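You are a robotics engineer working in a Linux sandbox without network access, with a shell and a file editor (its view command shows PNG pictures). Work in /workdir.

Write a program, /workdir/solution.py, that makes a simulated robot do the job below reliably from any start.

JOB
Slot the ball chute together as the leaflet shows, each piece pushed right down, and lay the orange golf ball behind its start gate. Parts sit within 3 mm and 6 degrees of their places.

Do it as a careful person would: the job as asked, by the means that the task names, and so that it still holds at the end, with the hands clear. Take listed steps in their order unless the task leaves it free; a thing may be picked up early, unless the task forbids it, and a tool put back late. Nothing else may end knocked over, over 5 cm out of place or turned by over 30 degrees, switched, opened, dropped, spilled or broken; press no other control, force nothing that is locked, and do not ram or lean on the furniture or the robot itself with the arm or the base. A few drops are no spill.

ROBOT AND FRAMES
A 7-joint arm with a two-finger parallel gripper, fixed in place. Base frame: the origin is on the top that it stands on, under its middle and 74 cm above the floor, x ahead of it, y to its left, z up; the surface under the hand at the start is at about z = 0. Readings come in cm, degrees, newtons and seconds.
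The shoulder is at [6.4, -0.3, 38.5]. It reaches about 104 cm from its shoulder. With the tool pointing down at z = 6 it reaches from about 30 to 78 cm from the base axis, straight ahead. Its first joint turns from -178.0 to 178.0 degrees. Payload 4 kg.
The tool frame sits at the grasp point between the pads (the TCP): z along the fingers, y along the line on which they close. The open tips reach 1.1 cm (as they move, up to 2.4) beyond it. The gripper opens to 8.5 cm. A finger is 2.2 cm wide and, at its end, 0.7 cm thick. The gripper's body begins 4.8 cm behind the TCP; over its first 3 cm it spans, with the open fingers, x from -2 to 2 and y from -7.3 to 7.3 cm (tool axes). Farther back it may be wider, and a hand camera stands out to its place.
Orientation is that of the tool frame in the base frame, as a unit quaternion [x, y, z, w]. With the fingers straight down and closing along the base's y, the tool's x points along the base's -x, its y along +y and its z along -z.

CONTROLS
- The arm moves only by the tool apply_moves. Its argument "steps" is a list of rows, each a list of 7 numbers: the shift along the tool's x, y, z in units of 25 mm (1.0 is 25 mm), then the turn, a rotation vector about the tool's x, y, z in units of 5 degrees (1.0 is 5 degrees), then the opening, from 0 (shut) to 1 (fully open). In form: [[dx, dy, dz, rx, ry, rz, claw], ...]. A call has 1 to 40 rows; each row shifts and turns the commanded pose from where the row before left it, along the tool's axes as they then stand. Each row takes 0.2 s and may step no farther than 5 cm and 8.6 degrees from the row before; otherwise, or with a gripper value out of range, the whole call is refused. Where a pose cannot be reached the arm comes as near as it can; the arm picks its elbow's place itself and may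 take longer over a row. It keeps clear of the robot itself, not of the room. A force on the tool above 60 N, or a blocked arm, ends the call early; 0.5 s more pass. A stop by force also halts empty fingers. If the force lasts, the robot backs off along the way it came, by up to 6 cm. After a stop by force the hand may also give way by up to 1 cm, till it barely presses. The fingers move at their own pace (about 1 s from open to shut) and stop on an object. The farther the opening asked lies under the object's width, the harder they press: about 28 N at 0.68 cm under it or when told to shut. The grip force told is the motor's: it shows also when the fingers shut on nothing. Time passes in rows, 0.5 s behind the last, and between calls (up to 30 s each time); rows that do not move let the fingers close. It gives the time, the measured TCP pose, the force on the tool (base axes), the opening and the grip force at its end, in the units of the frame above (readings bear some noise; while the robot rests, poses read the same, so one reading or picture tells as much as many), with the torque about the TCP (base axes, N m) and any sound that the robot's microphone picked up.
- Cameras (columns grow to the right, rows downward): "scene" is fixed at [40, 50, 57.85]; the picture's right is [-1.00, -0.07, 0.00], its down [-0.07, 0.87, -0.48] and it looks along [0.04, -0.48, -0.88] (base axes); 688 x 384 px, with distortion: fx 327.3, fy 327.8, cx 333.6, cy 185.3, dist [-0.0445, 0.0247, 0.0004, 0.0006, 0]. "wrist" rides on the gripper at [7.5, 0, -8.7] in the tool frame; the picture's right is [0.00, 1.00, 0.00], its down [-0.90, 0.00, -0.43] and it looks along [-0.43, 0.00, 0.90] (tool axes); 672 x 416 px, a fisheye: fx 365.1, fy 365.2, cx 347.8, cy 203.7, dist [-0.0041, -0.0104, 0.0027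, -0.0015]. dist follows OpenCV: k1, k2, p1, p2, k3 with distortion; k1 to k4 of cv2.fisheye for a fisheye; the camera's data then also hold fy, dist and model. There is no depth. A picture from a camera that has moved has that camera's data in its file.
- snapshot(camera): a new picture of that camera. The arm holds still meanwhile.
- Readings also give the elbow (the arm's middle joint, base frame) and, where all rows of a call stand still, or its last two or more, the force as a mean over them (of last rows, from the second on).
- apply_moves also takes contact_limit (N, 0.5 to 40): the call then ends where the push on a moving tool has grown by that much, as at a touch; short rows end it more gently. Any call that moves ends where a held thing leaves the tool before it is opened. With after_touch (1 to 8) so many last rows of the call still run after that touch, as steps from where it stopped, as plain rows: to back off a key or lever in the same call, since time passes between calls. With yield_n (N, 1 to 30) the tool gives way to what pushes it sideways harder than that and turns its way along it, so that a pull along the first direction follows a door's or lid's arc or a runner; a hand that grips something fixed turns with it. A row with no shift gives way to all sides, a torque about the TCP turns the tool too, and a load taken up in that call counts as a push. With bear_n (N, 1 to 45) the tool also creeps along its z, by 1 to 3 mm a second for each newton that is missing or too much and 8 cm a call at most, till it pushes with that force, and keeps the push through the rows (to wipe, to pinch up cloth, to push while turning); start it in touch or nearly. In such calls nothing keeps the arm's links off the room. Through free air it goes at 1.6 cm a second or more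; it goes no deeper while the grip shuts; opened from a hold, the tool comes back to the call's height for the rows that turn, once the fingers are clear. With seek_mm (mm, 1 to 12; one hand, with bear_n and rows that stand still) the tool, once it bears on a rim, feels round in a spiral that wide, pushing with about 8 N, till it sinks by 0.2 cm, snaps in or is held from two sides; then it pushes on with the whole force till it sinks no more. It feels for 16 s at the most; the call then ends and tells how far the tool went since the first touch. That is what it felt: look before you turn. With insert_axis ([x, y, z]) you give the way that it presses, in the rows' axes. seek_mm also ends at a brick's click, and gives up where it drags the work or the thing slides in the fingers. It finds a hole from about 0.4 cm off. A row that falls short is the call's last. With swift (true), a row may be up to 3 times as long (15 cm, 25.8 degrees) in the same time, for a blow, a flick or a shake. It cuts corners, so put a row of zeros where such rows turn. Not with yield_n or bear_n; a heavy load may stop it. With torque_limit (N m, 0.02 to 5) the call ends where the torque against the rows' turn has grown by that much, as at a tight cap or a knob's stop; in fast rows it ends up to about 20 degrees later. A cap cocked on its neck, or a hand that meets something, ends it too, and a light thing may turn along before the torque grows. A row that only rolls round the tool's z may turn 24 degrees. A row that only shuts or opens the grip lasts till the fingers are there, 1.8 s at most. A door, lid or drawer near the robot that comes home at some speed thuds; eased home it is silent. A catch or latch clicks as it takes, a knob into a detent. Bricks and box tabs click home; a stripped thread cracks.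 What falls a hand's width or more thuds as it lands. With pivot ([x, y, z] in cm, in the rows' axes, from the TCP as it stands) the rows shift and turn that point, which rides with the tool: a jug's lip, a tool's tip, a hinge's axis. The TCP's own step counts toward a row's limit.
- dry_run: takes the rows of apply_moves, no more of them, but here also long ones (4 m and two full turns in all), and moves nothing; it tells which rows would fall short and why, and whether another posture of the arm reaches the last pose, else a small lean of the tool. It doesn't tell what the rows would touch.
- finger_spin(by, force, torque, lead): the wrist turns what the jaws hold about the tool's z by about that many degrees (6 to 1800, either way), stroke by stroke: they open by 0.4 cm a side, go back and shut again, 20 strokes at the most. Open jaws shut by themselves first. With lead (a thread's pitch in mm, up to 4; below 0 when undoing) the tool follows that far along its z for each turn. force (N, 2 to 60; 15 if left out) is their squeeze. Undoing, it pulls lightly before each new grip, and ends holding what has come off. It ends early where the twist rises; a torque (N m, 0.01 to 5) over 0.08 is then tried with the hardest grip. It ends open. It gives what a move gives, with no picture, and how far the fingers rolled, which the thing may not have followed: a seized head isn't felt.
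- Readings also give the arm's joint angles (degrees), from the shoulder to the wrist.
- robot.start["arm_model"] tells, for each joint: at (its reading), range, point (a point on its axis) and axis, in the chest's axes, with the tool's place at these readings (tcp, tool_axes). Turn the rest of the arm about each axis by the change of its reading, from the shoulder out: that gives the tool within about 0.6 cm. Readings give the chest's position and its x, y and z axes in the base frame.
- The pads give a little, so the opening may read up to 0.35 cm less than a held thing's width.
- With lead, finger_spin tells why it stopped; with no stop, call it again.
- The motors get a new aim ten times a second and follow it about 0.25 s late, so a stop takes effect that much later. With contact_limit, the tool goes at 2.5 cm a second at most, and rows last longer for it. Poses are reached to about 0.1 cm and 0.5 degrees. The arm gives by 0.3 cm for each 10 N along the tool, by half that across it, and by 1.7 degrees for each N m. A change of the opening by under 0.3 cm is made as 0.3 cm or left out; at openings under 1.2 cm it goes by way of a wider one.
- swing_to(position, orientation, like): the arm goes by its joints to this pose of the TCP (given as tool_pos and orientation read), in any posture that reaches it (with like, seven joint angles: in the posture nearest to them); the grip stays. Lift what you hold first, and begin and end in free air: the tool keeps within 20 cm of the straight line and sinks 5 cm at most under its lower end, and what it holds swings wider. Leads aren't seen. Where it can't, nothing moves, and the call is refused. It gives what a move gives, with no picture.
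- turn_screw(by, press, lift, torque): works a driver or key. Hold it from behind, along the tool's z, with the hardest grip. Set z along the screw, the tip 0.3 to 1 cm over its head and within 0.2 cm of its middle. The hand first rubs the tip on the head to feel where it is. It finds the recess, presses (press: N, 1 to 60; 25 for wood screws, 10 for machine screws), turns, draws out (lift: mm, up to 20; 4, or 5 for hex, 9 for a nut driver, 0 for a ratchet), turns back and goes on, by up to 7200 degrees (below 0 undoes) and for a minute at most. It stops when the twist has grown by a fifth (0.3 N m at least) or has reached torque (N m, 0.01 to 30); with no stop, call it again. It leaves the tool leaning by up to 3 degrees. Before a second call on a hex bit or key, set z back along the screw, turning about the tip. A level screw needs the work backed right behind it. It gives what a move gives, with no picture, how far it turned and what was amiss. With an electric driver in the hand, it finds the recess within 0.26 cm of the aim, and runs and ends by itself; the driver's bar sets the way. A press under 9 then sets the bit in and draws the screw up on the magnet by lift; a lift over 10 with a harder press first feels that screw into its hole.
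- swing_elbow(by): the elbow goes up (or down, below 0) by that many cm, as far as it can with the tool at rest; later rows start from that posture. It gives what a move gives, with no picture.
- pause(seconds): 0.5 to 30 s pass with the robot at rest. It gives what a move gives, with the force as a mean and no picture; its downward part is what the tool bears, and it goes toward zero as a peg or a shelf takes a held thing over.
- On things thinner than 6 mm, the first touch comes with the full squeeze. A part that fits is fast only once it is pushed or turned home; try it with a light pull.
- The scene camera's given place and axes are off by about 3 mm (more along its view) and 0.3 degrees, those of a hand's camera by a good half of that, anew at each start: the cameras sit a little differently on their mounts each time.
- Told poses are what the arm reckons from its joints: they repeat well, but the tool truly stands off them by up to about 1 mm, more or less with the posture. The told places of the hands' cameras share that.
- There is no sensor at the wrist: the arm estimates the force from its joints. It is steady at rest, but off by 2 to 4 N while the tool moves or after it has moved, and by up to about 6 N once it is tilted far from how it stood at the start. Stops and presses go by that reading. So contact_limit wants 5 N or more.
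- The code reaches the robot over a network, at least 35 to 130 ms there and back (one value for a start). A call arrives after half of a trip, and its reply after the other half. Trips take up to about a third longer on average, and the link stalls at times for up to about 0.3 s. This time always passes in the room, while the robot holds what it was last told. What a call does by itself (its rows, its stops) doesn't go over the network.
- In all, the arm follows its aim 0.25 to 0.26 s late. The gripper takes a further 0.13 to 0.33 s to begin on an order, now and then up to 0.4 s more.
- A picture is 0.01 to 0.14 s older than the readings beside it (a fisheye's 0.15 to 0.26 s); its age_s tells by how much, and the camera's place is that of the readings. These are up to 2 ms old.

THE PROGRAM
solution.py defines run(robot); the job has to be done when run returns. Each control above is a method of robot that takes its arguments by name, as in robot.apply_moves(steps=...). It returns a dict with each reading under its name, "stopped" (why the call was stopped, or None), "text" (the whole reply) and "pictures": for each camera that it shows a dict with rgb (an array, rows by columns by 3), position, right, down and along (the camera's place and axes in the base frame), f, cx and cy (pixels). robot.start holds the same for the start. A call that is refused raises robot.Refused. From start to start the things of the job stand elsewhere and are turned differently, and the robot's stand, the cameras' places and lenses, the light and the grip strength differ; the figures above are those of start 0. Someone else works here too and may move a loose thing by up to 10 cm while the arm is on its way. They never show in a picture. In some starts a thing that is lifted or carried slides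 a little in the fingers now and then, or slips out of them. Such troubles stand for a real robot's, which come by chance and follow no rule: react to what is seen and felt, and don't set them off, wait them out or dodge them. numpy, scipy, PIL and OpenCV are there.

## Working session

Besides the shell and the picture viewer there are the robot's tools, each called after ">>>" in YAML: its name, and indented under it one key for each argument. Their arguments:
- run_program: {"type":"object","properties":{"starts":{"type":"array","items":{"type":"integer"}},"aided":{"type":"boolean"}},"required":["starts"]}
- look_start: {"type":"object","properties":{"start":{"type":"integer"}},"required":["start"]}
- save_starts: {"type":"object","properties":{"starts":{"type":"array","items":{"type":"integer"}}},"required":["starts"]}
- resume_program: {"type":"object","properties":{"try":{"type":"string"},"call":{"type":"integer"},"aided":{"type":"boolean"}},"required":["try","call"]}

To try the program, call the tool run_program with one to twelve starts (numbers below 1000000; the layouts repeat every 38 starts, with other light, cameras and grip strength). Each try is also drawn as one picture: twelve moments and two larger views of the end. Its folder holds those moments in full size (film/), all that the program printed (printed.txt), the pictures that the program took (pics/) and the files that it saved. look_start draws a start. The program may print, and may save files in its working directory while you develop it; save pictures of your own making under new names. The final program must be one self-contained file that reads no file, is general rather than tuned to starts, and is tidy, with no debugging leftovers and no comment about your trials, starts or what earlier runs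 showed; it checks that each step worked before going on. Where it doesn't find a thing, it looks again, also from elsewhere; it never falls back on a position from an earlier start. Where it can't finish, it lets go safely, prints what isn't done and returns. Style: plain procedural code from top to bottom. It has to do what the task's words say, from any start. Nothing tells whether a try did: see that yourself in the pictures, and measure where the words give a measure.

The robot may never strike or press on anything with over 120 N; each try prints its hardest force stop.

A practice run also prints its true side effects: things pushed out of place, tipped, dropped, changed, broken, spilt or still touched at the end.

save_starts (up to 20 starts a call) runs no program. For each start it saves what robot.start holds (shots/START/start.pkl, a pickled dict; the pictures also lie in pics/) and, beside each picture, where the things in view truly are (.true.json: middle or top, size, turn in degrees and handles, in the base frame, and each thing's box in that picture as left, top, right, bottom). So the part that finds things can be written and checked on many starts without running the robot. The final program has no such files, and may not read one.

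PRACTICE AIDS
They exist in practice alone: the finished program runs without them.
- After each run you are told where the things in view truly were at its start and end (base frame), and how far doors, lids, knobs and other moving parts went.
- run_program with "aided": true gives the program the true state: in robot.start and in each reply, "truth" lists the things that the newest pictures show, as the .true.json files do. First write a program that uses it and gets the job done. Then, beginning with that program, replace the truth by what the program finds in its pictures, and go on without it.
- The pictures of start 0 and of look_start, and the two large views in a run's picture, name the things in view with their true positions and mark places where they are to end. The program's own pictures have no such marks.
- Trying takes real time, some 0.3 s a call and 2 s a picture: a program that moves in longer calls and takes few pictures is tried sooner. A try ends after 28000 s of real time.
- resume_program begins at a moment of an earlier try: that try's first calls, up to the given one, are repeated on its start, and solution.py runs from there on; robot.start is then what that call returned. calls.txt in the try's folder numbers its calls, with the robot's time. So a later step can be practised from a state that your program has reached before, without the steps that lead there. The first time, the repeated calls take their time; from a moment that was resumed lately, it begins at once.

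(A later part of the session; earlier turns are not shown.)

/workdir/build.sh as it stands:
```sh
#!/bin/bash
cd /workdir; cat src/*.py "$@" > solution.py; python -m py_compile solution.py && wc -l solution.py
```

```bash
cd /workdir && cat src/b_vision.py src/c_search.py
```

```text
# ---------------------------------------------------------------- pictures

def make_view(picture, tool=None, opening=None):
    """A picture made ready for measuring. The tool's pose and opening are given for the wrist camera."""
    camera = shift(*picture["position"])
    axes = np.array([picture["right"], picture["down"], picture["along"]]).T
    camera[:3, :3] = Rotation.from_matrix(axes).as_matrix()
    image = cv2.GaussianBlur(np.asarray(picture["rgb"], np.float32), (0, 0), 0.6)
    view = {"lens": picture, "camera": camera, "tool": tool, "image": image * 180 / np.percentile(image, 95)}
    covered = np.ones(image.shape[:2], np.uint8)
    covered[1:-1, 1:-1] = 0
    if tool is not None:
        for box in finger_boxes(opening):
            corners = np.stack(np.meshgrid(*box.T), -1).reshape(-1, 3)
            pixels = lens_pixels(picture, placed(inv(camera) @ tool, corners))
            cv2.fillConvexPoly(covered, cv2.convexHull(pixels.astype(np.int32)), 1)
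    view["free"] = 1 - cv2.dilate(covered, np.ones((11, 11), np.uint8))
    return view


def lens_pixels(lens, points):
    """Pixels of points that are given in the camera's own axes."""
    x, y, z = np.moveaxis(points, -1, 0)
    k = [float(term) for term in lens["dist"]]
    if lens["model"] == "fisheye":
        radius = np.hypot(x, y) + 1e-9
        angle = np.arctan2(radius, z)
        s = np.minimum(angle, 1.3) ** 2
        scale = angle * (1 + s * (k[0] + s * (k[1] + s * (k[2] + s * k[3])))) / radius
        u, v = x * scale, y * scale
    else:
        x, y = x / np.maximum(z, 1), y / np.maximum(z, 1)
        s = np.minimum(x * x + y * y, 3)
        scale = 1 + s * (k[0] + s * (k[1] + s * k[4]))
        u = x * scale + 2 * k[2] * x * y + k[3] * (s + 2 * x * x)
        v = y * scale + 2 * k[3] * x * y + k[2] * (s + 2 * y * y)
    return np.stack([lens["f"] * u + lens["cx"], lens["fy"] * v + lens["cy"]], -1)


def camera_of(job, view):
    """The camera's pose, with the wrist camera's measured mounting error taken out."""
    return view["camera"] if view["tool"] is None else view["camera"] @ job["mount"]


def pixels_of(job, view, points):
    return lens_pixels(view["lens"], placed(inv(camera_of(job, view)), points))


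def rays_of(view, pixels):
    """Lines of sight through pixels, in the camera's own axes, with z = 1."""
    lens = view["lens"]
    matrix = np.array([[lens["f"], 0, lens["cx"]], [0, lens["fy"], lens["cy"]], [0, 0, 1]], float)
    undistort = cv2.fisheye.undistortPoints if lens["model"] == "fisheye" else cv2.undistortPoints
    flat = undistort(np.array(pixels, float).reshape(-1, 1, 2), matrix, np.array(lens["dist"], float))[:, 0]
    return np.column_stack([flat, np.ones(len(flat))])


def sample(image, pixels):
    """The image's values at an array of pixels; 0 outside it."""
    flat = np.clip(pixels, -9, 9999).reshape(-1, 2).astype(np.float32)
    padded = np.pad(flat, ((0, 1024 - len(flat) % 1024), (0, 0))).reshape(-1, 1024, 2)
    values = cv2.remap(image, padded, None, cv2.INTER_LINEAR)
    return values.reshape(-1, *image.shape[2:])[:len(flat)].reshape(pixels.shape[:-1] + image.shape[2:])


def hidden_by(name, pose, points, eye, margin):
    """Which points a thing, grown by the margin, hides from the eye."""
    points, eye = placed(inv(pose), points), placed(inv(pose), eye)
    toward, far = unit(eye - points), norm(eye - points, axis=1)
    if name == "ball":
        nearest = np.maximum(-(points * toward).sum(1), 0)
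        return norm(points + toward * nearest[:, None], axis=1) < BALL_RADIUS + margin
    hidden = np.zeros(len(points), bool)
    for corner, field, low, high in SHAPES[name]["fields"]:
        faces = low - margin / 2, high + margin / 2
        ends = [np.clip((z - points[:, 2]) / (toward[:, 2] + 1e-9), 0.25, far) for z in faces]
        line = points + toward * np.linspace(*ends, 16)[..., None]
        hidden |= (ends[0] != ends[1]) & (field_at(corner, field, line) < margin).any(0)
    return hidden


def in_sight(job, view, name, pose, points):
    """Which points of a thing are in the picture, with no finger or known thing before them."""
    seen = sample(view["free"], pixels_of(job, view, points)) > 0
    eye = camera_of(job, view)[:3, 3]
    for other, place in {**job["poses"], name: pose}.items():
        seen[seen] = ~hidden_by(other, place, points[seen], eye, -0.05 if other == name else 0.12)
    return seen


# ---------------------------------------------------------------- fitting shapes to edges

def ball_outline(eye):
    """The ball's outline, as short edges, for an eye at that place from its middle."""
    share = BALL_RADIUS / max(norm(eye), 3)
    sideways = unit(np.cross(eye, (1, 2, 0.1)))
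    rim = Rotation.from_rotvec(np.linspace(0, 2 * np.pi, 49)[:, None] * unit(eye)).apply(sideways)
    rim = BALL_RADIUS * (np.sqrt(1 - share ** 2) * rim + share * unit(eye))
    return np.stack([rim[:-1], rim[1:]], 1)


def visible_edges(job, view, name, pose):
    """The ends, in the thing's own frame, of those of its edges that the view should show."""
    eye = placed(inv(pose), camera_of(job, view)[:3, 3])
    if name == "ball":
        edges = ball_outline(eye)
    else:
        edges = SHAPES[name]["edges"]
        toward = unit(eye - edges[:, 0])
        face, wall = (edges[:, 2] * toward).sum(1), (edges[:, 3] * toward).sum(1)
        edges = edges[(face > 0.15) | ((name in SEATS) & (wall > 0.3) & (face < 0.03)), :2]
    return edges[in_sight(job, view, name, pose, placed(pose, edges.mean(1)))]


def measure_edges(job, view, ends, radius):
    """For each edge: its normal in the picture, the way in pixels to the edge found there, and its contrast."""
    share = np.linspace(0, 1, 7)[:, None]
    pixels = pixels_of(job, view, ends[:, :1] * (1 - share) + ends[:, 1:] * share)
    normal = unit(pixels[:, -1] - pixels[:, 0])[:, ::-1] * (1, -1)
    steps = np.arange(-radius - 1, radius + 1.1, 0.5)
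    profile = sample(view["image"], pixels[:, :, None] + normal[:, None, None] * steps[:, None]).mean(1)
    slope = norm(profile[:, 2:] - profile[:, :-2], axis=-1)
    before, peak, after = slope[:, :-2], slope[:, 1:-1], slope[:, 2:]
    merit = np.sqrt(peak) * ((peak >= before) & (peak > after)) * np.exp(-(steps[2:-2] / radius) ** 2)
    best = np.arange(len(ends)), merit.argmax(1)
    fine = 0.25 * (after - before)[best] / np.maximum((2 * peak - before - after)[best], 1e-6)
    return normal, steps[2:-2][best[1]] + np.clip(fine, -0.25, 0.25), peak[best] * (merit[best] > 0)


def edge_equations(job, view, pose, edges, radius):
    """Weighted rows that tie the edges' misses to small moves of the thing and of the camera."""
    camera = camera_of(job, view)
    ends = placed(pose, edges)
    normal, miss, contrast = measure_edges(job, view, ends, radius)
    points = ends.mean(1)
    local = placed(inv(camera), points)
    moved = lens_pixels(view["lens"], local[:, None] + 0.01 * np.eye(3)) - lens_pixels(view["lens"], local)[:, None]
    rate = (moved * normal[:, None]).sum(-1) / 0.01
    base_rate = rate @ camera[:3, :3].T
    of_thing = np.hstack([base_rate, np.radians(np.cross(points - pose[:3, 3], base_rate))])
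    of_camera = -np.hstack([rate, np.radians(np.cross(local, rate))])
    weight = np.clip((contrast - 3) / 12, 0, 1) / np.sqrt(1 + (4 * miss / radius) ** 2)
    return of_thing * weight[:, None], of_camera * weight[:, None], miss * weight


def fit_pose(job, views, name, pose, spread, axes=np.eye(4), radii=(6, 4, 3, 2, 2)):
    """Draws a thing's pose onto the edges in the views. spread: the doubt in its shift and turn along the axes."""
    prior, total = np.kron(np.eye(2), axes[:3, :3].T) / np.array(spread)[:, None], np.zeros(6)
    for k, radius in enumerate(radii):
        if k % 2 == 0:
            edges = [visible_edges(job, view, name, pose) for view in views]
        rows, misses = [prior], [-prior @ total]
        for view, seen in zip(views, edges):
            of_thing, _, miss = edge_equations(job, view, pose, seen, radius)
            rows.append(of_thing)
            misses.append(miss)
        step = np.linalg.lstsq(np.vstack(rows), np.concatenate(misses), rcond=None)[0]
        pose, total = nudged(pose, step), total + step
    return pose


def edges_found(job, views, name, pose):
    """For each edge that the views should show, whether there is one just where this pose puts it."""
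    found = []
    for view in views:
        _, miss, contrast = measure_edges(job, view, placed(pose, visible_edges(job, view, name, pose)), 4)
        found += list((abs(miss) < 1.2) & (contrast > 5))
    return found


def support(job, views, name, pose):
    found = edges_found(job, views, name, pose)
    return sum(found) / max(len(found), 12)


FREE = (1.0, 1.0, 1.0, 8.0, 8.0, 8.0)
LEVEL = (0.5, 0.5, 0.1, 0.01, 0.01, 2.0)
SLIDING = (0.2, 0.2, 0.005, 0.005, 0.005, 1.0)


def calibrate_mount(job, views):
    """Fits the board, the base and the wrist camera's mounting error to views from several sides."""
    spread = np.array(LEVEL + LEVEL + (0.2, 0.2, 0.3, 0.3, 0.3, 0.3))
    total = np.zeros(18)
    for radius in (8, 6, 4, 3, 2, 2):
        rows, misses = [np.diag(1 / spread)], [-total / spread]
        for view in views:
            for k, name in enumerate(("board", "base")):
                edges = visible_edges(job, view, name, job["poses"][name])
                of_thing, of_camera, miss = edge_equations(job, view, job["poses"][name], edges, radius)
                rows.append(np.hstack([of_thing * (k == 0), of_thing * (k == 1), of_camera]))
                misses.append(miss)
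        step = np.linalg.lstsq(np.vstack(rows), np.concatenate(misses), rcond=None)[0]
        total += step
        job["poses"]["board"] = nudged(job["poses"]["board"], step[:6])
        job["poses"]["base"] = nudged(job["poses"]["base"], step[6:12])
        job["mount"] = job["mount"] @ nudged(np.eye(4), step[12:])
    job["poses"]["board"][2, 3] = job["poses"]["base"][2, 3] - BASE_THICKNESS - BOARD_TOP


def aligned(job, views):
    """The views, each shifted so that they agree on where the board is; the arm's error varies with its posture."""
    spread = (0.05, 0.05, 0.05, 0.001, 0.001, 0.001)
    fits = [fit_pose(job, [view], "board", job["poses"]["board"], spread, radii=(5, 3, 2)) for view in views]
    places = np.array(fits)[:, :3, 3]
    return [{**view, "camera": shift(*places.mean(0) - place) @ view["camera"]} for view, place in zip(views, places)]


def reading_bias(views):
    """The steady gap between the tool's told place and the place that the wrist camera's data imply."""
    rows = [np.hstack([view["tool"][:3, :3], np.eye(3)]) for view in views] + [0.1 * np.eye(6)[3:]]
    gaps = [view["camera"][:3, 3] - view["tool"][:3, 3] for view in views] + [np.zeros(3)]
    return np.linalg.lstsq(np.vstack(rows), np.concatenate(gaps), rcond=None)[0][3:]


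# ---------------------------------------------------------------- searching for shapes

RANDOM = np.random.default_rng(0)

# Hue, the leeway in it and the least saturation.
BROWN, BLUE, RED, ORANGE = (25, 12, 0.2), (222, 25, 0.22), (2, 12, 0.45), (24.5, 12.5, 0.58)
COLOURS = {"tall brace": BROWN, "short brace": BROWN, "bed": BROWN, "first side": BLUE, "second side": BLUE,
           "gate": RED, "ball": ORANGE}


def edge_distances(job, view, sought):
    """For eight directions, each pixel's distance to an edge that runs that way and belongs to no other known thing."""
    slopes = np.stack([cv2.Sobel(view["image"], cv2.CV_32F, *order) for order in ((1, 0), (0, 1))])
    dx, dy = np.take_along_axis(slopes, norm(slopes, axis=0).argmax(-1)[None, ..., None], -1)[..., 0]
    edges = cv2.Canny(dx.astype(np.int16), dy.astype(np.int16), 22, 45, L2gradient=True) * view["free"]
    for name, pose in job["poses"].items():
        if name != sought:
            lines = pixels_of(job, view, placed(pose, visible_edges(job, view, name, pose)))
            cv2.polylines(edges, list(np.round(lines).astype(np.int32)), False, 0, 6 if name in SEATS else 3)
    direction = np.degrees(np.arctan2(dx, -dy))
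    others = [(edges == 0) | (abs(wrapped(2 * direction - 45 * k)) > 40) for k in range(8)]
    return np.array([cv2.distanceTransform(other.astype(np.uint8), cv2.DIST_L2, 3) for other in others])


def coloured_like(view, name):
    """Which pixels might, by their colour, belong to a thing."""
    if name not in COLOURS:
        return view["free"]
    hue, saturation, _ = cv2.split(cv2.cvtColor(view["image"], cv2.COLOR_RGB2HSV))
    own_hue, leeway, least_saturation = COLOURS[name]
    return view["free"] * (abs(wrapped(hue - own_hue)) < leeway) * (saturation > least_saturation)


def edge_scores(job, view, distances, coloured, name, poses, tolerance):
    """For each pose, how well a thing's outline meets edges that have its colour within; clutter counts little."""
    edges = SHAPES[name]["edges"]
    edges = edges[edges[:, 2, 2] > 0]
    starts, ends, _, walls = edges[::1 + len(edges) // 60].transpose(1, 0, 2)
    points = np.vstack([starts, ends, (starts + ends) / 2 - 0.5 * walls * (1, 1, 0)]).astype(np.float32)
    local = (inv(camera_of(job, view)) @ poses).astype(np.float32)
    if name in SEATS:
        from_behind = (local[:, :3, 2] * local[:, :3, 3]).sum(1) > 0
        local[from_behind, :3, 3] -= CARD * local[from_behind, :3, 2]
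    reach = 1 + tolerance * view["lens"]["f"] / np.median(norm(local[:, :3, 3], axis=1))
    nearness = np.maximum(1 - distances / reach, 0)
    nearness = np.array([near - 0.7 * cv2.blur(near, (int(6 * reach),) * 2) for near in nearness]) * view["free"]
    scores = []
    for some in np.array_split(local, 1 + len(local) // 500):
        pixels = lens_pixels(view["lens"], points @ some[:, :3, :3].transpose(0, 2, 1) + some[:, None, :3, 3])
        first, second, inner = np.split(np.clip(pixels + 0.5, 0, np.array(coloured.shape[::-1]) - 1).T, 3, axis=1)
        way = np.round(heading(second - first) / 22.5).astype(int) % 8
        (column, row), (inner_column, inner_row) = ((first + second) / 2).astype(int), inner.astype(int)
        merits = nearness[way, row, column] + 0.1 * (name in COLOURS)
        scores.append((merits * coloured[inner_row, inner_column]).mean(0))
    return np.concatenate(scores)


def poses_from(steps):
    """Poses from rows of a shift and a rotation vector."""
    poses = np.tile(np.eye(4), (len(steps), 1, 1))
    poses[:, :3, :3] = Rotation.from_rotvec(np.radians(steps[:, 3:])).as_matrix()
    poses[:, :3, 3] = steps[:, :3]
    return poses


def shaken(poses, pivot, spread, axes):
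    """Each pose shifted and turned at random about a point of the thing; spread is along the given axes."""
    steps = RANDOM.normal(size=(len(poses), 6)) * spread
    moves = poses_from((steps.reshape(-1, 3) @ axes[:3, :3].T).reshape(-1, 6))
    pivots = poses[:, :3, :3] @ pivot + poses[:, :3, 3]
    moves[:, :3, 3] += pivots - (moves[:, :3, :3] @ pivots[..., None])[..., 0]
    return moves @ poses


def climb(rate, guesses, pivot, spread, axes):
    """Improves the most promising guesses in ever finer steps; rate(poses, fineness) scores them. Best first."""
    poses, scores = guesses, rate(guesses, 1.5)
    for share, size in ((1, 1.2), (0.7, 0.9), (0.4, 0.7), (0.2, 0.5), (0.1, 0.35), (0.05, 0.25), (0, 0.15), (0, 0.1)):
        poses = poses[np.argsort(-scores)[:12 + int(share * len(guesses) / 250)]]
        trials = shaken(np.repeat(poses, 40, 0), pivot, size * np.array(spread), axes)
        trials[::40] = poses
        scores = rate(trials, size).reshape(-1, 40)
        poses, scores = trials[40 * np.arange(len(poses)) + scores.argmax(1)], scores.max(1)
    return poses[np.argsort(-scores)]


def search_poses(job, views, name, guesses, spread, axes=np.eye(4)):
    clues = [(view, edge_distances(job, view, name), coloured_like(view, name)) for view in views]

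    def rate(poses, tolerance):
        # The worst view counts less, as it may show the piece edge on.
        scores = np.array([edge_scores(job, *clue, name, poses, tolerance) for clue in clues])
        return scores.sum(0) - 0.6 * scores.min(0)

    return climb(rate, guesses, SHAPES[name]["middle"], spread, axes)


def best_fit(job, views, name, poses, spread, axes=np.eye(4)):
    """Fits each of the poses and gives the one that most edges bear out; a piece can't lie within another thing."""
    def merit(pose):
        sunk = -room_at(job, placed(pose, points_of(name)), name) if name in SEATS else 0
        evidence = sum(found - 0.45 for found in edges_found(job, views, name, pose))
        return evidence - 400 * np.clip(sunk - 0.2, 0, 0.5).mean()

    return max((fit_pose(job, views, name, pose, spread, axes) for pose in poses), key=merit)


def find_level(job, views, name, centre, radius):
    """Searches for a thing that stands level at the centre's height, within the radius round it."""
    count = 20000 + int(25 * radius ** 2)
    guesses = poses_from(RANDOM.uniform(-1, 1, (count, 6)) * (radius, radius, 0, 0, 0, 180) + (*centre, 0, 0, 0))
    return best_fit(job, views, name, search_poses(job, views, name, guesses, (0.7, 0.7, 0, 0, 0, 2.5)), LEVEL)


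def find_piece(job, views, name, centre):
    """Searches for a piece that lies or leans anyhow round the centre, or sits askew in its seat or rack."""
    count = 200000
    tilt = np.where(RANDOM.random(count) < 0.4, RANDOM.normal(0, 8, count), RANDOM.uniform(0, 90, count))
    angles = [RANDOM.uniform(0, 360, count), tilt + RANDOM.choice((0, 180), count), RANDOM.uniform(0, 360, count)]
    guesses = np.tile(np.eye(4), (count, 1, 1))
    guesses[:, :3, :3] = Rotation.from_euler("zxz", np.transpose(angles), degrees=True).as_matrix()
    guesses[:, :2, 3] = centre[:2] + RANDOM.normal(0, 10, (count, 2)) - guesses[:, :2, :3] @ SHAPES[name]["middle"]
    ground = RANDOM.choice((0.4, 2.3, 4, 6, 8, 10), count, p=(0.35, 0.35, 0.1, 0.1, 0.05, 0.05))
    guesses[:, 2, 3] = ground - (guesses[:, 2, :3] @ points_of(name)[::9].T).min(1)
    slotted = [raised(job["poses"]["base"] @ SEATS[name], 1), raised(job["poses"]["board"] @ RACKED[name], 1)]
    askew = shaken(np.repeat(slotted, 15000, 0), SHAPES[name]["middle"], (1.2, 1.2, 1.2, 15, 15, 15), np.eye(4))
    poses = [search_poses(job, views, name, some, (0.6, 0.6, 0.4, 7, 7, 5)) for some in (guesses, askew)]
    return best_fit(job, views, name, np.concatenate(poses), FREE)


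def measure_piece(job, views, name, likely):
    """Fits a piece from its likely poses. A pose farther off is taken only if it is clearly borne out better."""
    starts = [pose @ shift(0, 0, z) for pose in likely for z in (0, 0.17, -0.17, 0.35, -0.35)]
    near = best_fit(job, views, name, starts, (0.3, 0.3, 0.3, 1.5, 1.5, 1.5))
    if support(job, views, name, near) > 0.85:
        return near
    guesses = shaken(np.repeat(likely, 8000, 0), SHAPES[name]["middle"], (0.7, 0.7, 0.7, 8, 8, 8), np.eye(4))
    far = best_fit(job, views, name, [near, *search_poses(job, views, name, guesses, (0.3, 0.3, 0.3, 3, 3, 3))], FREE)
    gain = support(job, views, name, far) - support(job, views, name, near)
    return far if gain > min(apart(name, near, far) / 8, 0.1) else near


def find_ball(job, views, centre):
    """Tries each orange patch as the ball, at the distance that its size tells, if there is room for it there."""
    guesses = []
    for view in views:
        orange = coloured_like(view, "ball") * (view["image"].max(2) > 50)
        unclipped = cv2.erode(view["free"], None)
        for patch in cv2.findContours(orange, cv2.RETR_EXTERNAL, cv2.CHAIN_APPROX_NONE)[0]:
            rim = patch[sample(unclipped, patch) > 0]
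            if cv2.contourArea(patch) > 150 and len(rim) > 25:
                rays = unit(rays_of(view, rim))
                cones = np.linalg.pinv(RANDOM.choice(rays, (200, 3))).sum(2)
                angles = np.arccos(np.clip(rays @ unit(cones).T, -1, 1))
                widths = np.arccos(np.clip(1 / norm(cones, axis=1), 0, 0.9999))
                best = (abs(angles - widths) < 0.003).sum(0).argmax()
                distances = BALL_RADIUS / np.sin(widths[best] + np.array([0, 0.004, 0.008]))
                guesses += list(placed(camera_of(job, view), unit(cones[best]) * distances[:, None]))
    guesses = [shift(*guess) for guess in guesses if room_at(job, guess[None], "ball")[0] > -1]
    return best_fit(job, views, "ball", [shift(*centre), *guesses], (2, 2, 2, 0.01, 0.01, 0.01))


# ---------------------------------------------------------------- how a thing sits in the fingers

def between_pads(name, grip, place):
    """A held thing's pose in the tool frame, centred between the pads and square to them."""
    if name != "ball":
        closing = place[:3, :3] @ grip["tool"][:3, 1]
        place = turned_about(place, 1.4 * Z, np.cross(closing, Y), np.degrees(1))
    return shift(0, -placed(place @ grip["tool"], 1.4 * Z)[1], 0) @ place


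def flute_image(view, blur):
    """The fine pattern down the picture's columns, with the shading taken out."""
    light = np.log(view["image"].mean(2) + 20)
    return cv2.GaussianBlur(light, (1, 0), 0, sigmaY=blur) - cv2.GaussianBlur(light, (1, 0), 0, sigmaY=3 + 2 * blur)


def rim_points(job, view, name, pose):
    """Points across a pinched piece's cut edge, in its own frame, for each picture row that shows that edge."""
    ring = np.array(SHAPES[name]["slabs"][0][0][0])
    line = np.vstack([np.linspace(a, b, int(norm(b - a) / 0.02) + 1) for a, b in zip(ring, np.roll(ring, -1, 0))])
    line = np.column_stack([line, np.zeros(len(line))])
    toward = unit(placed(inv(pose), camera_of(job, view)[:3, 3]) - line)
    sight = line[:, None] + toward[:, None] * np.arange(0.3, 12, 0.1)[:, None]
    line = line[(distance_to(name, np.eye(4), sight) > 0).all(1)]
    rows, first = np.unique(np.round(pixels_of(job, view, placed(pose, line))[:, 1]), return_index=True)
    line = line[first[(rows > 0) & (rows < len(view["image"]))][8:-8]]
    return (line[:, None] + np.linspace(-0.22, 0.22, 5)[:, None] * Z).reshape(-1, 3)


def match_flutes(job, view, held):
    """Follows a pinched piece, which the camera sees edge on, by the pattern of its corrugated edge."""
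    before = held["first view"]
    points = rim_points(job, before, held["name"], before["tool"] @ held["first place"])

    def patterns(shown, places, size):
        local = (inv(camera_of(job, shown)) @ shown["tool"] @ places).astype(np.float32)
        some = points[::1 if size < 0.5 else 3].astype(np.float32)
        pixels = lens_pixels(shown["lens"], some @ local[:, :3, :3].transpose(0, 2, 1) + local[:, None, :3, 3])
        return unit(np.tanh(8 * sample(flute_image(shown, 0.6 + size), pixels)))

    def rate(places, size):
        return patterns(view, places, size) @ patterns(before, held["first place"][None], size)[0]

    # The pattern nearly repeats, so each wider guess (not slid, slid a little, slid far) must be clearly more alike.
    pivot, place, likeness = placed(inv(held["place"]), Z), held["place"], 0
    for count, slid in ((100, 0), (600, 0.1), (25000, 1)):
        spread = slid * np.array([0.8, 0, 1.2, 0, 6, 0])
        steps = np.sqrt(slid) * np.array([0.12, 0, 0.15, 0, 1, 0]) + (0, 0.03, 0, 0.3, 0, 0.3)
        guesses = shaken(np.tile(shift(0, 0, slid) @ held["place"], (count, 1, 1)), pivot, spread, np.eye(4))
        best = climb(rate, guesses, pivot, steps, np.eye(4))
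        if rate(best[:1], 0.1)[0] > likeness + 0.08:
            place, likeness = best[0] if slid else place, rate(best[:1], 0.1)[0]
        if likeness > 0.85:
            break
    return between_pads(held["name"], held["grip"], place), likeness


def match_outline(job, view, held):
    """Follows a piece that is held by its rim, so that the camera sees its face."""
    name, tool, spread = held["name"], view["tool"], (1, 0.1, 1, 5, 8, 0.5)
    pose = fit_pose(job, [view], name, tool @ held["place"], spread, tool)
    guesses = shaken(np.tile(pose, (15000, 1, 1)), placed(inv(held["place"]), Z), (0.8, 0, 0.8, 5, 12, 0), tool)
    poses = search_poses(job, [view], name, guesses, (0.3, 0, 0.3, 2, 3, 0), tool)
    pose = best_fit(job, [view], name, [pose, *poses[:6]], spread, tool)
    pose = best_fit(job, [view], name, [pose @ shift(x, 0, 0) for x in (0, 0.45, -0.45)], spread, tool)
    return inv(tool) @ pose, support(job, [view], name, pose)


def match_ball(job, view, held):
    """Follows the held ball. A slide toward the palm is left out, lest the fingers go down between the sides."""
    pose, place = find_ball(job, [view], placed(view["tool"], held["place"][:3, 3])), held["place"].copy()
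    x, y, z = placed(inv(view["tool"]), pose[:3, 3])
    place[:3, 3] = x, y, max(z, held["first place"][2, 3])
    return place, support(job, [view], "ball", pose)
```

```bash
cd /workdir && ./build.sh && awk 'length>120' solution.py | wc -l && grep -n "truth\|pickle\|open(\|TODO\|debug\|trace" solution.py; md5sum solution.py; cp solution.py solution_031_clean.py; cp -r src src_031
```

```text
1411 solution.py
0
9cd41fe984dd6a641fd25e930a5a7f0b  solution.py
```

>>> run_program:
  starts: [141,142,143,144,145,146,147,148,149,150,151,152]

```text
start 141: the program ran to its end; ended at 514 s after 435 calls; force stops 0; side effects: none; picture: runs/031_start141/film.png
truly, at the start (base frame, cm): tall brace middle [30.0, 42.0, 6.8], turned -180.0 degrees; short brace middle [30.0, 48.0, 3.2], turned 180.0 degrees; chute bed middle [21.0, 72.5, 2.3], turned 0.0 degrees; chute side middle [21.0, 27.5, 6.3], turned 0.0 degrees; chute side middle [21.0, 32.5, 6.3], turned 0.0 degrees; start gate middle [30.0, 54.0, 3.9], turned 180.0 degrees; orange golf ball middle [30.0, 60.0, 4.0], turned 90.0 degrees; green long-sleeved shirt middle [21.9, 9.9, 2.6], its own corners (two of the hem, then the upper outer ends) [[26.5, 10.5, 0.3], [27.0, 6.1, 0.1], [19.4, 3.8, 1.6], [14.0, 13.5, 0.4]], the middle of its top edge [18.6, 0.1, 0.2], 17% lying open; chute work board middle [21.0, 51.0, 1.3], turned 90.0 degrees
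truly, at the end (base frame, cm): tall brace middle [15.5, 42.4, 7.0], turned -180.0 degrees; short brace middle [15.5, 53.9, 3.4], turned -180.0 degrees; chute bed middle [15.6, 51.4, 6.8], turned 90.0 degrees; chute side middle [18.3, 51.2, 7.7], turned 90.0 degrees; chute side middle [12.7, 51.2, 7.7], turned 90.0 degrees; start gate middle [15.5, 50.3, 9.5], turned -180.0 degrees; orange golf ball middle [15.5, 47.9, 10.6], turned 89.0 degrees; chute work board middle [21.0, 50.9, 1.3], turned 90.0 degrees; chute base middle [15.5, 50.9, 1.5], turned 90.0 degrees; ball chute leaflet middle [-7.7, 48.8, 13.3], turned 84.0 degrees; green long-sleeved shirt middle [21.9, 9.9, 2.6], its own corners (two of the hem, then the upper outer ends) [[26.5, 10.5, 0.3], [27.0, 6.1, 0.1], [19.4, 3.8, 1.6], [14.0, 13.5, 0.4]], the middle of its top edge [18.6, 0.1, 0.2], 17% lying open
The chute is slotted together and the ball lies behind its gate.

start 142: the program ran to its end; ended at 509 s after 411 calls; force stops 0; side effects: none; picture: runs/031_start142/film.png
truly, at the start (base frame, cm): tall brace middle [54.4, 12.0, 6.8], turned 135.0 degrees; short brace middle [58.7, 16.3, 3.2], turned 135.0 degrees; chute bed middle [69.7, 39.9, 2.3], turned -45.0 degrees; chute side middle [37.8, 8.1, 6.3], turned -45.0 degrees; chute side middle [41.4, 11.7, 6.3], turned -45.0 degrees; start gate middle [62.9, 20.5, 3.9], turned 135.0 degrees; orange golf ball middle [67.2, 24.7, 4.0], turned 45.0 degrees; chute base middle [50.6, 28.6, 1.5], turned 45.0 degrees; ball chute leaflet middle [32.4, 42.9, 13.3], turned 49.0 degrees; chute work board middle [54.5, 24.7, 1.3], turned 45.0 degrees; green long-sleeved shirt middle [26.0, -5.0, 2.6], its own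 corners (two of the hem, then the upper outer ends) [[29.7, -7.8, 0.3], [26.9, -11.3, 0.1], [19.9, -7.5, 1.6], [23.0, 3.2, 0.4]], the middle of its top edge [16.7, -9.5, 0.2], 17% lying open
truly, at the end (base frame, cm): tall brace middle [44.4, 22.4, 7.0], turned 136.0 degrees; short brace middle [52.5, 30.6, 3.4], turned 136.0 degrees; chute bed middle [50.6, 28.8, 6.8], turned 46.0 degrees; chute side middle [52.6, 26.7, 7.7], turned 46.0 degrees; chute side middle [48.5, 30.6, 7.7], turned 46.0 degrees; start gate middle [49.8, 28.0, 9.5], turned 136.0 degrees; orange golf ball middle [48.1, 26.4, 10.6], turned 95.0 degrees; chute work board middle [54.4, 24.7, 1.3], turned 45.0 degrees; chute base middle [50.4, 28.4, 1.5], turned 45.0 degrees; ball chute leaflet middle [32.4, 42.9, 13.3], turned 49.0 degrees; green long-sleeved shirt middle [26.0, -5.0, 2.6], its own corners (two of the hem, then the upper outer ends) [[29.7, -7.8, 0.3], [26.9, -11.3, 0.1], [19.9, -7.5, 1.6], [23.0, 3.2, 0.4]], the middle of its top edge [16.7, -9.5, 0.2], 17% lying open
The chute is slotted together and the ball lies behind its gate.

start 143: the program ran to its end; ended at 493 s after 410 calls; force stops 0; side effects: none; picture: runs/031_start143/film.png
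truly, at the start (base frame, cm): tall brace middle [40.0, 32.0, 6.8], turned -180.0 degrees; short brace middle [40.0, 38.0, 3.2], turned -180.0 degrees; chute bed middle [31.0, 62.5, 2.3], turned 0.0 degrees; chute side middle [31.0, 17.5, 6.3], turned 0.0 degrees; chute side middle [31.0, 22.5, 6.3], turned 0.0 degrees; start gate middle [40.0, 44.0, 3.9], turned -180.0 degrees; orange golf ball middle [40.0, 50.0, 4.0], turned 90.0 degrees; ball chute leaflet middle [1.8, 45.5, 13.3], turned 91.0 degrees; chute base middle [25.5, 41.0, 1.5], turned 90.0 degrees
truly, at the end (base frame, cm): tall brace middle [25.5, 32.5, 7.0], turned -179.0 degrees; short brace middle [25.5, 44.0, 3.4], turned -179.0 degrees; chute bed middle [25.4, 41.4, 6.8], turned 90.0 degrees; chute side middle [28.3, 41.3, 7.7], turned 90.0 degrees; chute side middle [22.6, 41.2, 7.7], turned 90.0 degrees; start gate middle [25.5, 40.3, 9.6], turned -179.0 degrees; orange golf ball middle [25.5, 38.0, 10.6], turned 143.0 degrees; chute work board middle [31.0, 41.0, 1.3], turned 90.0 degrees; chute base middle [25.5, 41.0, 1.5], turned 90.0 degrees; ball chute leaflet middle [1.8, 45.5, 13.3], turned 91.0 degrees; green long-sleeved shirt middle [31.9, -0.1, 2.6], its own corners (two of the hem, then the upper outer ends) [[36.5, 0.5, 0.3], [37.0, -3.9, 0.1], [29.4, -6.2, 1.6], [24.0, 3.5, 0.4]], the middle of its top edge [28.6, -9.9, 0.2], 17% lying open
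The chute is slotted together and the ball lies behind its gate.

start 144: the program ran to its end; ended at 485 s after 410 calls; force stops 0; side effects: none; picture: runs/031_start144/film.png
truly, at the start (base frame, cm): tall brace middle [54.4, 4.9, 6.8], turned 135.0 degrees; short brace middle [58.7, 9.2, 3.2], turned 135.0 degrees; chute bed middle [69.7, 32.9, 2.3], turned -45.0 degrees; chute side middle [37.8, 1.1, 6.3], turned -45.0 degrees; chute side middle [41.4, 4.6, 6.3], turned -45.0 degrees; start gate middle [62.9, 13.4, 3.9], turned 135.0 degrees; orange golf ball middle [67.2, 17.7, 4.0], turned 45.0 degrees; chute work board middle [54.5, 17.7, 1.3], turned 45.0 degrees; green long-sleeved shirt middle [26.0, -12.0, 2.6], its own corners (two of the hem, then the upper outer ends) [[29.7, -14.9, 0.3], [26.9, -18.3, 0.1], [19.9, -14.6, 1.6], [23.0, -3.9, 0.4]], the middle of its top edge [16.7, -16.6, 0.2], 17% lying open
truly, at the end (base frame, cm): tall brace middle [44.5, 15.4, 7.0], turned 136.0 degrees; short brace middle [52.6, 23.6, 3.4], turned 136.0 degrees; chute bed middle [50.8, 21.8, 6.8], turned 46.0 degrees; chute side middle [52.7, 19.7, 7.7], turned 45.0 degrees; chute side middle [48.7, 23.7, 7.7], turned 45.0 degrees; start gate middle [50.0, 21.0, 9.6], turned 136.0 degrees; orange golf ball middle [48.4, 19.3, 10.6], turned 97.0 degrees; chute work board middle [54.5, 17.7, 1.3], turned 45.0 degrees; chute base middle [50.5, 21.5, 1.5], turned 45.0 degrees; ball chute leaflet middle [34.0, 37.2, 13.3], turned 50.0 degrees; green long-sleeved shirt middle [26.0, -12.0, 2.6], its own corners (two of the hem, then the upper outer ends) [[29.7, -14.9, 0.3], [26.9, -18.3, 0.1], [19.9, -14.6, 1.6], [23.0, -3.9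, 0.4]], the middle of its top edge [16.7, -16.6, 0.2], 17% lying open
The chute is slotted together and the ball lies behind its gate.

start 145: the program ran to its end; ended at 497 s after 415 calls; force stops 0; side effects: none; picture: runs/031_start145/film.png
truly, at the start (base frame, cm): tall brace middle [35.0, 37.0, 6.8], turned -180.0 degrees; short brace middle [35.0, 43.0, 3.2], turned -180.0 degrees; chute bed middle [26.0, 67.5, 2.3], turned 0.0 degrees; chute side middle [26.0, 22.5, 6.3], turned 0.0 degrees; chute side middle [26.0, 27.5, 6.3], turned 0.0 degrees; start gate middle [35.0, 49.0, 3.9], turned -180.0 degrees; orange golf ball middle [35.0, 55.0, 4.0], turned 90.0 degrees; ball chute leaflet middle [-2.9, 46.5, 13.3], turned 96.0 degrees; chute base middle [20.5, 46.0, 1.5], turned 90.0 degrees; chute work board middle [26.0, 46.0, 1.3], turned 90.0 degrees
truly, at the end (base frame, cm): tall brace middle [20.6, 37.5, 7.0], turned -179.0 degrees; short brace middle [20.5, 49.0, 3.3], turned -179.0 degrees; chute bed middle [20.5, 46.4, 6.8], turned 91.0 degrees; chute side middle [23.3, 46.3, 7.7], turned 91.0 degrees; chute side middle [17.7, 46.2, 7.7], turned 90.0 degrees; start gate middle [20.5, 45.3, 9.5], turned -179.0 degrees; orange golf ball middle [20.5, 43.0, 10.6], turned 140.0 degrees; chute work board middle [26.0, 46.0, 1.3], turned 90.0 degrees; chute base middle [20.5, 46.0, 1.5], turned 90.0 degrees; ball chute leaflet middle [-2.9, 46.5, 13.3], turned 96.0 degrees; green long-sleeved shirt middle [26.9, 4.9, 2.6], its own corners (two of the hem, then the upper outer ends) [[31.5, 5.5, 0.3], [32.0, 1.1, 0.1], [24.4, -1.2, 1.6], [19.0, 8.5, 0.4]], the middle of its top edge [23.6, -4.9, 0.2], 17% lying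 open
The chute is slotted together and the ball lies behind its gate.

start 146: the program ran to its end; ended at 534 s after 439 calls; force stops 0; side effects: none; picture: runs/031_start146/film.png
truly, at the start (base frame, cm): tall brace middle [40.0, 42.0, 6.8], turned -180.0 degrees; short brace middle [40.0, 48.0, 3.2], turned -180.0 degrees; chute bed middle [31.0, 72.5, 2.3], turned 0.0 degrees; chute side middle [31.0, 27.5, 6.3], turned 0.0 degrees; chute side middle [31.0, 32.5, 6.3], turned 0.0 degrees; start gate middle [40.0, 54.0, 3.9], turned -180.0 degrees; orange golf ball middle [40.0, 60.0, 4.0], turned 90.0 degrees; ball chute leaflet middle [0.2, 51.6, 13.3], turned 86.0 degrees; chute base middle [25.5, 51.0, 1.5], turned 90.0 degrees; chute work board middle [31.0, 51.0, 1.3], turned 90.0 degrees; green long-sleeved shirt middle [31.9, 9.9, 2.6], its own corners (two of the hem, then the upper outer ends) [[36.5, 10.5, 0.3], [37.0, 6.1, 0.1], [29.4, 3.8, 1.6], [24.0, 13.5, 0.4]], the middle of its top edge [28.6, 0.1, 0.2], 17% lying open
truly, at the end (base frame, cm): tall brace middle [25.4, 42.4, 7.0], turned -179.0 degrees; short brace middle [25.4, 53.9, 3.4], turned -179.0 degrees; chute bed middle [25.4, 51.4, 6.8], turned 91.0 degrees; chute side middle [28.3, 51.2, 7.7], turned 90.0 degrees; chute side middle [22.6, 51.2, 7.7], turned 90.0 degrees; start gate middle [25.4, 50.3, 9.6], turned -179.0 degrees; orange golf ball middle [25.4, 47.9, 10.6], turned 141.0 degrees; chute work board middle [31.0, 50.9, 1.3], turned 90.0 degrees; chute base middle [25.5, 50.9, 1.5], turned 90.0 degrees; ball chute leaflet middle [0.2, 51.6, 13.3], turned 86.0 degrees; green long-sleeved shirt middle [31.9, 9.9, 2.6], its own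 corners (two of the hem, then the upper outer ends) [[36.5, 10.5, 0.3], [37.0, 6.1, 0.1], [29.4, 3.8, 1.6], [24.0, 13.5, 0.4]], the middle of its top edge [28.6, 0.1, 0.2], 17% lying open
The chute is slotted together and the ball lies behind its gate.

start 147: the program ran to its end; ended at 525 s after 430 calls; force stops 0; side effects: none; picture: runs/031_start147/film.png
truly, at the start (base frame, cm): tall brace middle [35.0, 37.0, 6.8], turned -180.0 degrees; short brace middle [35.0, 43.0, 3.2], turned -180.0 degrees; chute bed middle [26.0, 67.5, 2.3], turned 0.0 degrees; chute side middle [26.0, 22.5, 6.3], turned 0.0 degrees; chute side middle [26.0, 27.5, 6.3], turned 0.0 degrees; start gate middle [35.0, 49.0, 3.9], turned -180.0 degrees; orange golf ball middle [35.0, 55.0, 4.0], turned 90.0 degrees; ball chute leaflet middle [-4.2, 45.4, 13.3], turned 91.0 degrees; chute base middle [20.5, 46.0, 1.5], turned 90.0 degrees; chute work board middle [26.0, 46.0, 1.3], turned 90.0 degrees
truly, at the end (base frame, cm): tall brace middle [20.5, 37.5, 7.0], turned -179.0 degrees; short brace middle [20.5, 49.0, 3.4], turned -179.0 degrees; chute bed middle [20.5, 46.5, 6.8], turned 90.0 degrees; chute side middle [23.3, 46.3, 7.7], turned 91.0 degrees; chute side middle [17.7, 46.3, 7.7], turned 90.0 degrees; start gate middle [20.5, 45.4, 9.5], turned -179.0 degrees; orange golf ball middle [20.5, 43.0, 10.6], turned 142.0 degrees; chute work board middle [26.0, 46.0, 1.3], turned 90.0 degrees; chute base middle [20.5, 46.0, 1.5], turned 90.0 degrees; ball chute leaflet middle [-4.2, 45.4, 13.3], turned 91.0 degrees; green long-sleeved shirt middle [26.9, 4.9, 2.6], its own corners (two of the hem, then the upper outer ends) [[31.5,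 5.5, 0.3], [32.0, 1.1, 0.1], [24.4, -1.2, 1.6], [19.0, 8.5, 0.4]], the middle of its top edge [23.6, -4.9, 0.2], 17% lying open
The chute is slotted together and the ball lies behind its gate.

start 148: the program ran to its end; ended at 487 s after 416 calls; force stops 0; side effects: none; picture: runs/031_start148/film.png
truly, at the start (base frame, cm): tall brace middle [54.4, 4.9, 6.8], turned 135.0 degrees; short brace middle [58.7, 9.2, 3.2], turned 135.0 degrees; chute bed middle [69.7, 32.9, 2.3], turned -45.0 degrees; chute side middle [37.8, 1.1, 6.3], turned -45.0 degrees; chute side middle [41.4, 4.6, 6.3], turned -45.0 degrees; start gate middle [62.9, 13.4, 3.9], turned 135.0 degrees; orange golf ball middle [67.2, 17.7, 4.0], turned 45.0 degrees; chute work board middle [54.5, 17.7, 1.3], turned 45.0 degrees; chute base middle [50.6, 21.6, 1.5], turned 45.0 degrees; ball chute leaflet middle [31.2, 35.4, 13.3], turned 52.0 degrees; green long-sleeved shirt middle [26.0, -12.0, 2.6], its own corners (two of the hem, then the upper outer ends) [[29.7, -14.9, 0.3], [26.9, -18.3, 0.1], [19.9, -14.6, 1.6], [23.0, -3.9, 0.4]], the middle of its top edge [16.7, -16.6, 0.2], 17% lying open
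truly, at the end (base frame, cm): tall brace middle [44.6, 15.5, 7.0], turned 136.0 degrees; short brace middle [52.7, 23.7, 3.3], turned 136.0 degrees; chute bed middle [51.0, 21.9, 6.8], turned 45.0 degrees; chute side middle [52.8, 19.8, 7.7], turned 46.0 degrees; chute side middle [48.8, 23.8, 7.7], turned 45.0 degrees; start gate middle [50.1, 21.1, 9.5], turned 136.0 degrees; orange golf ball middle [48.5, 19.4, 10.6], turned 96.0 degrees; chute work board middle [54.5, 17.7, 1.3], turned 45.0 degrees; chute base middle [50.6, 21.6, 1.5], turned 45.0 degrees; ball chute leaflet middle [31.2, 35.4, 13.3], turned 52.0 degrees; green long-sleeved shirt middle [26.0, -12.0, 2.6], its own corners (two of the hem, then the upper outer ends) [[29.7, -14.9, 0.3], [26.9, -18.3, 0.1], [19.9, -14.6, 1.6], [23.0, -3.9, 0.4]], the middle of its top edge [16.7, -16.6, 0.2], 17% lying open
The chute is slotted together and the ball lies behind its gate.

start 149: the program ran to its end; ended at 530 s after 429 calls; force stops 0; side effects: none; picture: runs/031_start149/film.png
truly, at the start (base frame, cm): tall brace middle [61.5, 12.0, 6.8], turned 135.0 degrees; short brace middle [65.8, 16.2, 3.2], turned 135.0 degrees; chute bed middle [76.7, 39.9, 2.3], turned -45.0 degrees; chute side middle [44.9, 8.1, 6.3], turned -45.0 degrees; chute side middle [48.4, 11.7, 6.3], turned -45.0 degrees; start gate middle [70.0, 20.5, 3.9], turned 135.0 degrees; orange golf ball middle [74.3, 24.7, 4.0], turned 45.0 degrees; chute work board middle [61.5, 24.7, 1.3], turned 45.0 degrees; chute base middle [57.6, 28.6, 1.5], turned 45.0 degrees; ball chute leaflet middle [44.6, 47.0, 13.3], turned 43.0 degrees; green long-sleeved shirt middle [33.1, -5.0, 2.6], its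 own corners (two of the hem, then the upper outer ends) [[36.8, -7.8, 0.3], [34.0, -11.3, 0.1], [27.0, -7.5, 1.6], [30.1, 3.2, 0.4]], the middle of its top edge [23.8, -9.5, 0.2], 17% lying open
truly, at the end (base frame, cm): tall brace middle [51.6, 22.6, 7.0], turned 136.0 degrees; short brace middle [59.7, 30.8, 3.3], turned 136.0 degrees; chute bed middle [57.9, 29.1, 6.8], turned 46.0 degrees; chute side middle [59.8, 26.9, 7.7], turned 45.0 degrees; chute side middle [55.8, 30.8, 7.7], turned 45.0 degrees; start gate middle [57.1, 28.2, 9.6], turned 136.0 degrees; orange golf ball middle [55.4, 26.6, 10.6], turned 103.0 degrees; chute work board middle [61.5, 24.7, 1.3], turned 45.0 degrees; chute base middle [57.7, 28.6, 1.5], turned 45.0 degrees; ball chute leaflet middle [44.6, 47.0, 13.3], turned 43.0 degrees; green long-sleeved shirt middle [33.1, -5.0, 2.6], its own corners (two of the hem, then the upper outer ends) [[36.8, -7.8, 0.3], [34.0, -11.3, 0.1], [27.0, -7.5, 1.6], [30.1, 3.2, 0.4]], the middle of its top edge [23.8, -9.5, 0.2], 17% lying open
The chute is slotted together and the ball lies behind its gate.

start 150: the program ran to its end; ended at 529 s after 429 calls; force stops 0; side effects: none; picture: runs/031_start150/film.png
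truly, at the start (base frame, cm): tall brace middle [61.5, 12.0, 6.8], turned 135.0 degrees; short brace middle [65.8, 16.3, 3.2], turned 135.0 degrees; chute bed middle [76.7, 40.0, 2.3], turned -45.0 degrees; chute side middle [44.9, 8.1, 6.3], turned -45.0 degrees; chute side middle [48.4, 11.7, 6.3], turned -45.0 degrees; start gate middle [70.0, 20.5, 3.9], turned 135.0 degrees; orange golf ball middle [74.2, 24.7, 4.0], turned 45.0 degrees; ball chute leaflet middle [44.1, 46.7, 13.3], turned 50.0 degrees; chute base middle [57.6, 28.6, 1.5], turned 45.0 degrees; chute work board middle [61.5, 24.7, 1.3], turned 45.0 degrees; green long-sleeved shirt middle [33.1, -5.0, 2.6], its own corners (two of the hem, then the upper outer ends) [[36.8, -7.8, 0.3], [34.0, -11.2, 0.1], [27.0, -7.5, 1.6], [30.1, 3.2, 0.4]], the middle of its top edge [23.8, -9.5, 0.2], 17% lying open
truly, at the end (base frame, cm): tall brace middle [51.7, 22.6, 7.0], turned 136.0 degrees; short brace middle [59.8, 30.8, 3.4], turned 136.0 degrees; chute bed middle [58.0, 29.0, 6.8], turned 46.0 degrees; chute side middle [59.9, 26.9, 7.7], turned 46.0 degrees; chute side middle [55.8, 30.9, 7.7], turned 46.0 degrees; start gate middle [57.2, 28.2, 9.5], turned 136.0 degrees; orange golf ball middle [55.6, 26.5, 10.6], turned 105.0 degrees; chute work board middle [61.5, 24.7, 1.3], turned 45.0 degrees; chute base middle [57.7, 28.7, 1.5], turned 45.0 degrees; ball chute leaflet middle [44.1, 46.7, 13.3], turned 50.0 degrees; green long-sleeved shirt middle [33.1, -5.0, 2.6], its own corners (two of the hem, then the upper outer ends) [[36.8, -7.8, 0.3], [34.0, -11.2, 0.1], [27.0, -7.5, 1.6], [30.1, 3.2, 0.4]], the middle of its top edge [23.8, -9.5, 0.2], 17% lying open
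The chute is slotted together and the ball lies behind its gate.

start 151: the program ran to its end; ended at 490 s after 410 calls; force stops 0; side effects: none; picture: runs/031_start151/film.png
truly, at the start (base frame, cm): tall brace middle [35.0, 47.0, 6.8], turned -180.0 degrees; short brace middle [35.0, 53.0, 3.2], turned -180.0 degrees; chute bed middle [26.0, 77.5, 2.3], turned 0.0 degrees; chute side middle [26.0, 32.5, 6.3], turned 0.0 degrees; chute side middle [26.0, 37.5, 6.3], turned 0.0 degrees; start gate middle [35.0, 59.0, 3.9], turned -180.0 degrees; orange golf ball middle [35.0, 65.0, 4.0], turned 90.0 degrees; chute work board middle [26.0, 56.0, 1.3], turned 90.0 degrees; chute base middle [20.5, 56.0, 1.5], turned 90.0 degrees; ball chute leaflet middle [-0.6, 55.3, 13.3], turned 89.0 degrees; green long-sleeved shirt middle [26.9, 14.9, 2.6], its own corners (two of the hem, then the upper outer ends) [[31.5, 15.5, 0.3], [32.0, 11.1, 0.1], [24.4, 8.8, 1.6], [19.0, 18.5, 0.4]], the middle of its top edge [23.6, 5.1, 0.2], 17% lying open
truly, at the end (base frame, cm): tall brace middle [20.5, 47.4, 7.0], turned -179.0 degrees; short brace middle [20.5, 58.9, 3.4], turned -179.0 degrees; chute bed middle [20.4, 56.4, 6.8], turned 91.0 degrees; chute side middle [23.3, 56.3, 7.7], turned 90.0 degrees; chute side middle [17.6, 56.2, 7.7], turned 90.0 degrees; start gate middle [20.4, 55.3, 9.5], turned -179.0 degrees; orange golf ball middle [20.5, 52.9, 10.6], turned 139.0 degrees; chute work board middle [26.0, 56.0, 1.3], turned 90.0 degrees; chute base middle [20.5, 56.0, 1.5], turned 90.0 degrees; ball chute leaflet middle [-0.6, 55.3, 13.3], turned 89.0 degrees; green long-sleeved shirt middle [26.9, 14.9, 2.6], its own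 corners (two of the hem, then the upper outer ends) [[31.5, 15.5, 0.3], [32.0, 11.1, 0.1], [24.4, 8.8, 1.6], [19.0, 18.5, 0.4]], the middle of its top edge [23.6, 5.1, 0.2], 17% lying open
The chute is slotted together and the ball lies behind its gate.

start 152: the program ran to its end; ended at 513 s after 425 calls; force stops 0; side effects: none; picture: runs/031_start152/film.png
truly, at the start (base frame, cm): tall brace middle [54.4, 4.9, 6.8], turned 135.0 degrees; short brace middle [58.7, 9.2, 3.2], turned 135.0 degrees; chute bed middle [69.7, 32.9, 2.3], turned -45.0 degrees; chute side middle [37.8, 1.1, 6.3], turned -45.0 degrees; chute side middle [41.4, 4.6, 6.3], turned -45.0 degrees; start gate middle [62.9, 13.4, 3.9], turned 135.0 degrees; orange golf ball middle [67.2, 17.7, 4.0], turned 45.0 degrees; chute work board middle [54.4, 17.7, 1.3], turned 45.0 degrees; green long-sleeved shirt middle [26.0, -12.0, 2.6], its own corners (two of the hem, then the upper outer ends) [[29.7, -14.9, 0.3], [26.9, -18.3, 0.1], [19.9, -14.6, 1.6], [23.0, -3.9, 0.4]], the middle of its top edge [16.7, -16.6, 0.2], 17% lying open; chute base middle [50.6, 21.6, 1.5], turned 45.0 degrees
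truly, at the end (base frame, cm): tall brace middle [44.5, 15.4, 7.0], turned 136.0 degrees; short brace middle [52.6, 23.6, 3.4], turned 136.0 degrees; chute bed middle [50.7, 21.9, 6.8], turned 46.0 degrees; chute side middle [52.7, 19.7, 7.7], turned 45.0 degrees; chute side middle [48.6, 23.7, 7.7], turned 46.0 degrees; start gate middle [50.0, 21.0, 9.5], turned 136.0 degrees; orange golf ball middle [48.3, 19.4, 10.6], turned 96.0 degrees; chute work board middle [54.4, 17.7, 1.3], turned 45.0 degrees; chute base middle [50.5, 21.5, 1.5], turned 45.0 degrees; ball chute leaflet middle [33.2, 39.0, 13.3], turned 46.0 degrees; green long-sleeved shirt middle [26.0, -12.0, 2.6], its own corners (two of the hem, then the upper outer ends) [[29.7, -14.9, 0.3], [26.9, -18.3, 0.1], [19.9, -14.6, 1.6], [23.0, -3.9, 0.4]], the middle of its top edge [16.7, -16.6, 0.2], 17% lying open
The chute is slotted together and the ball lies behind its gate.
```

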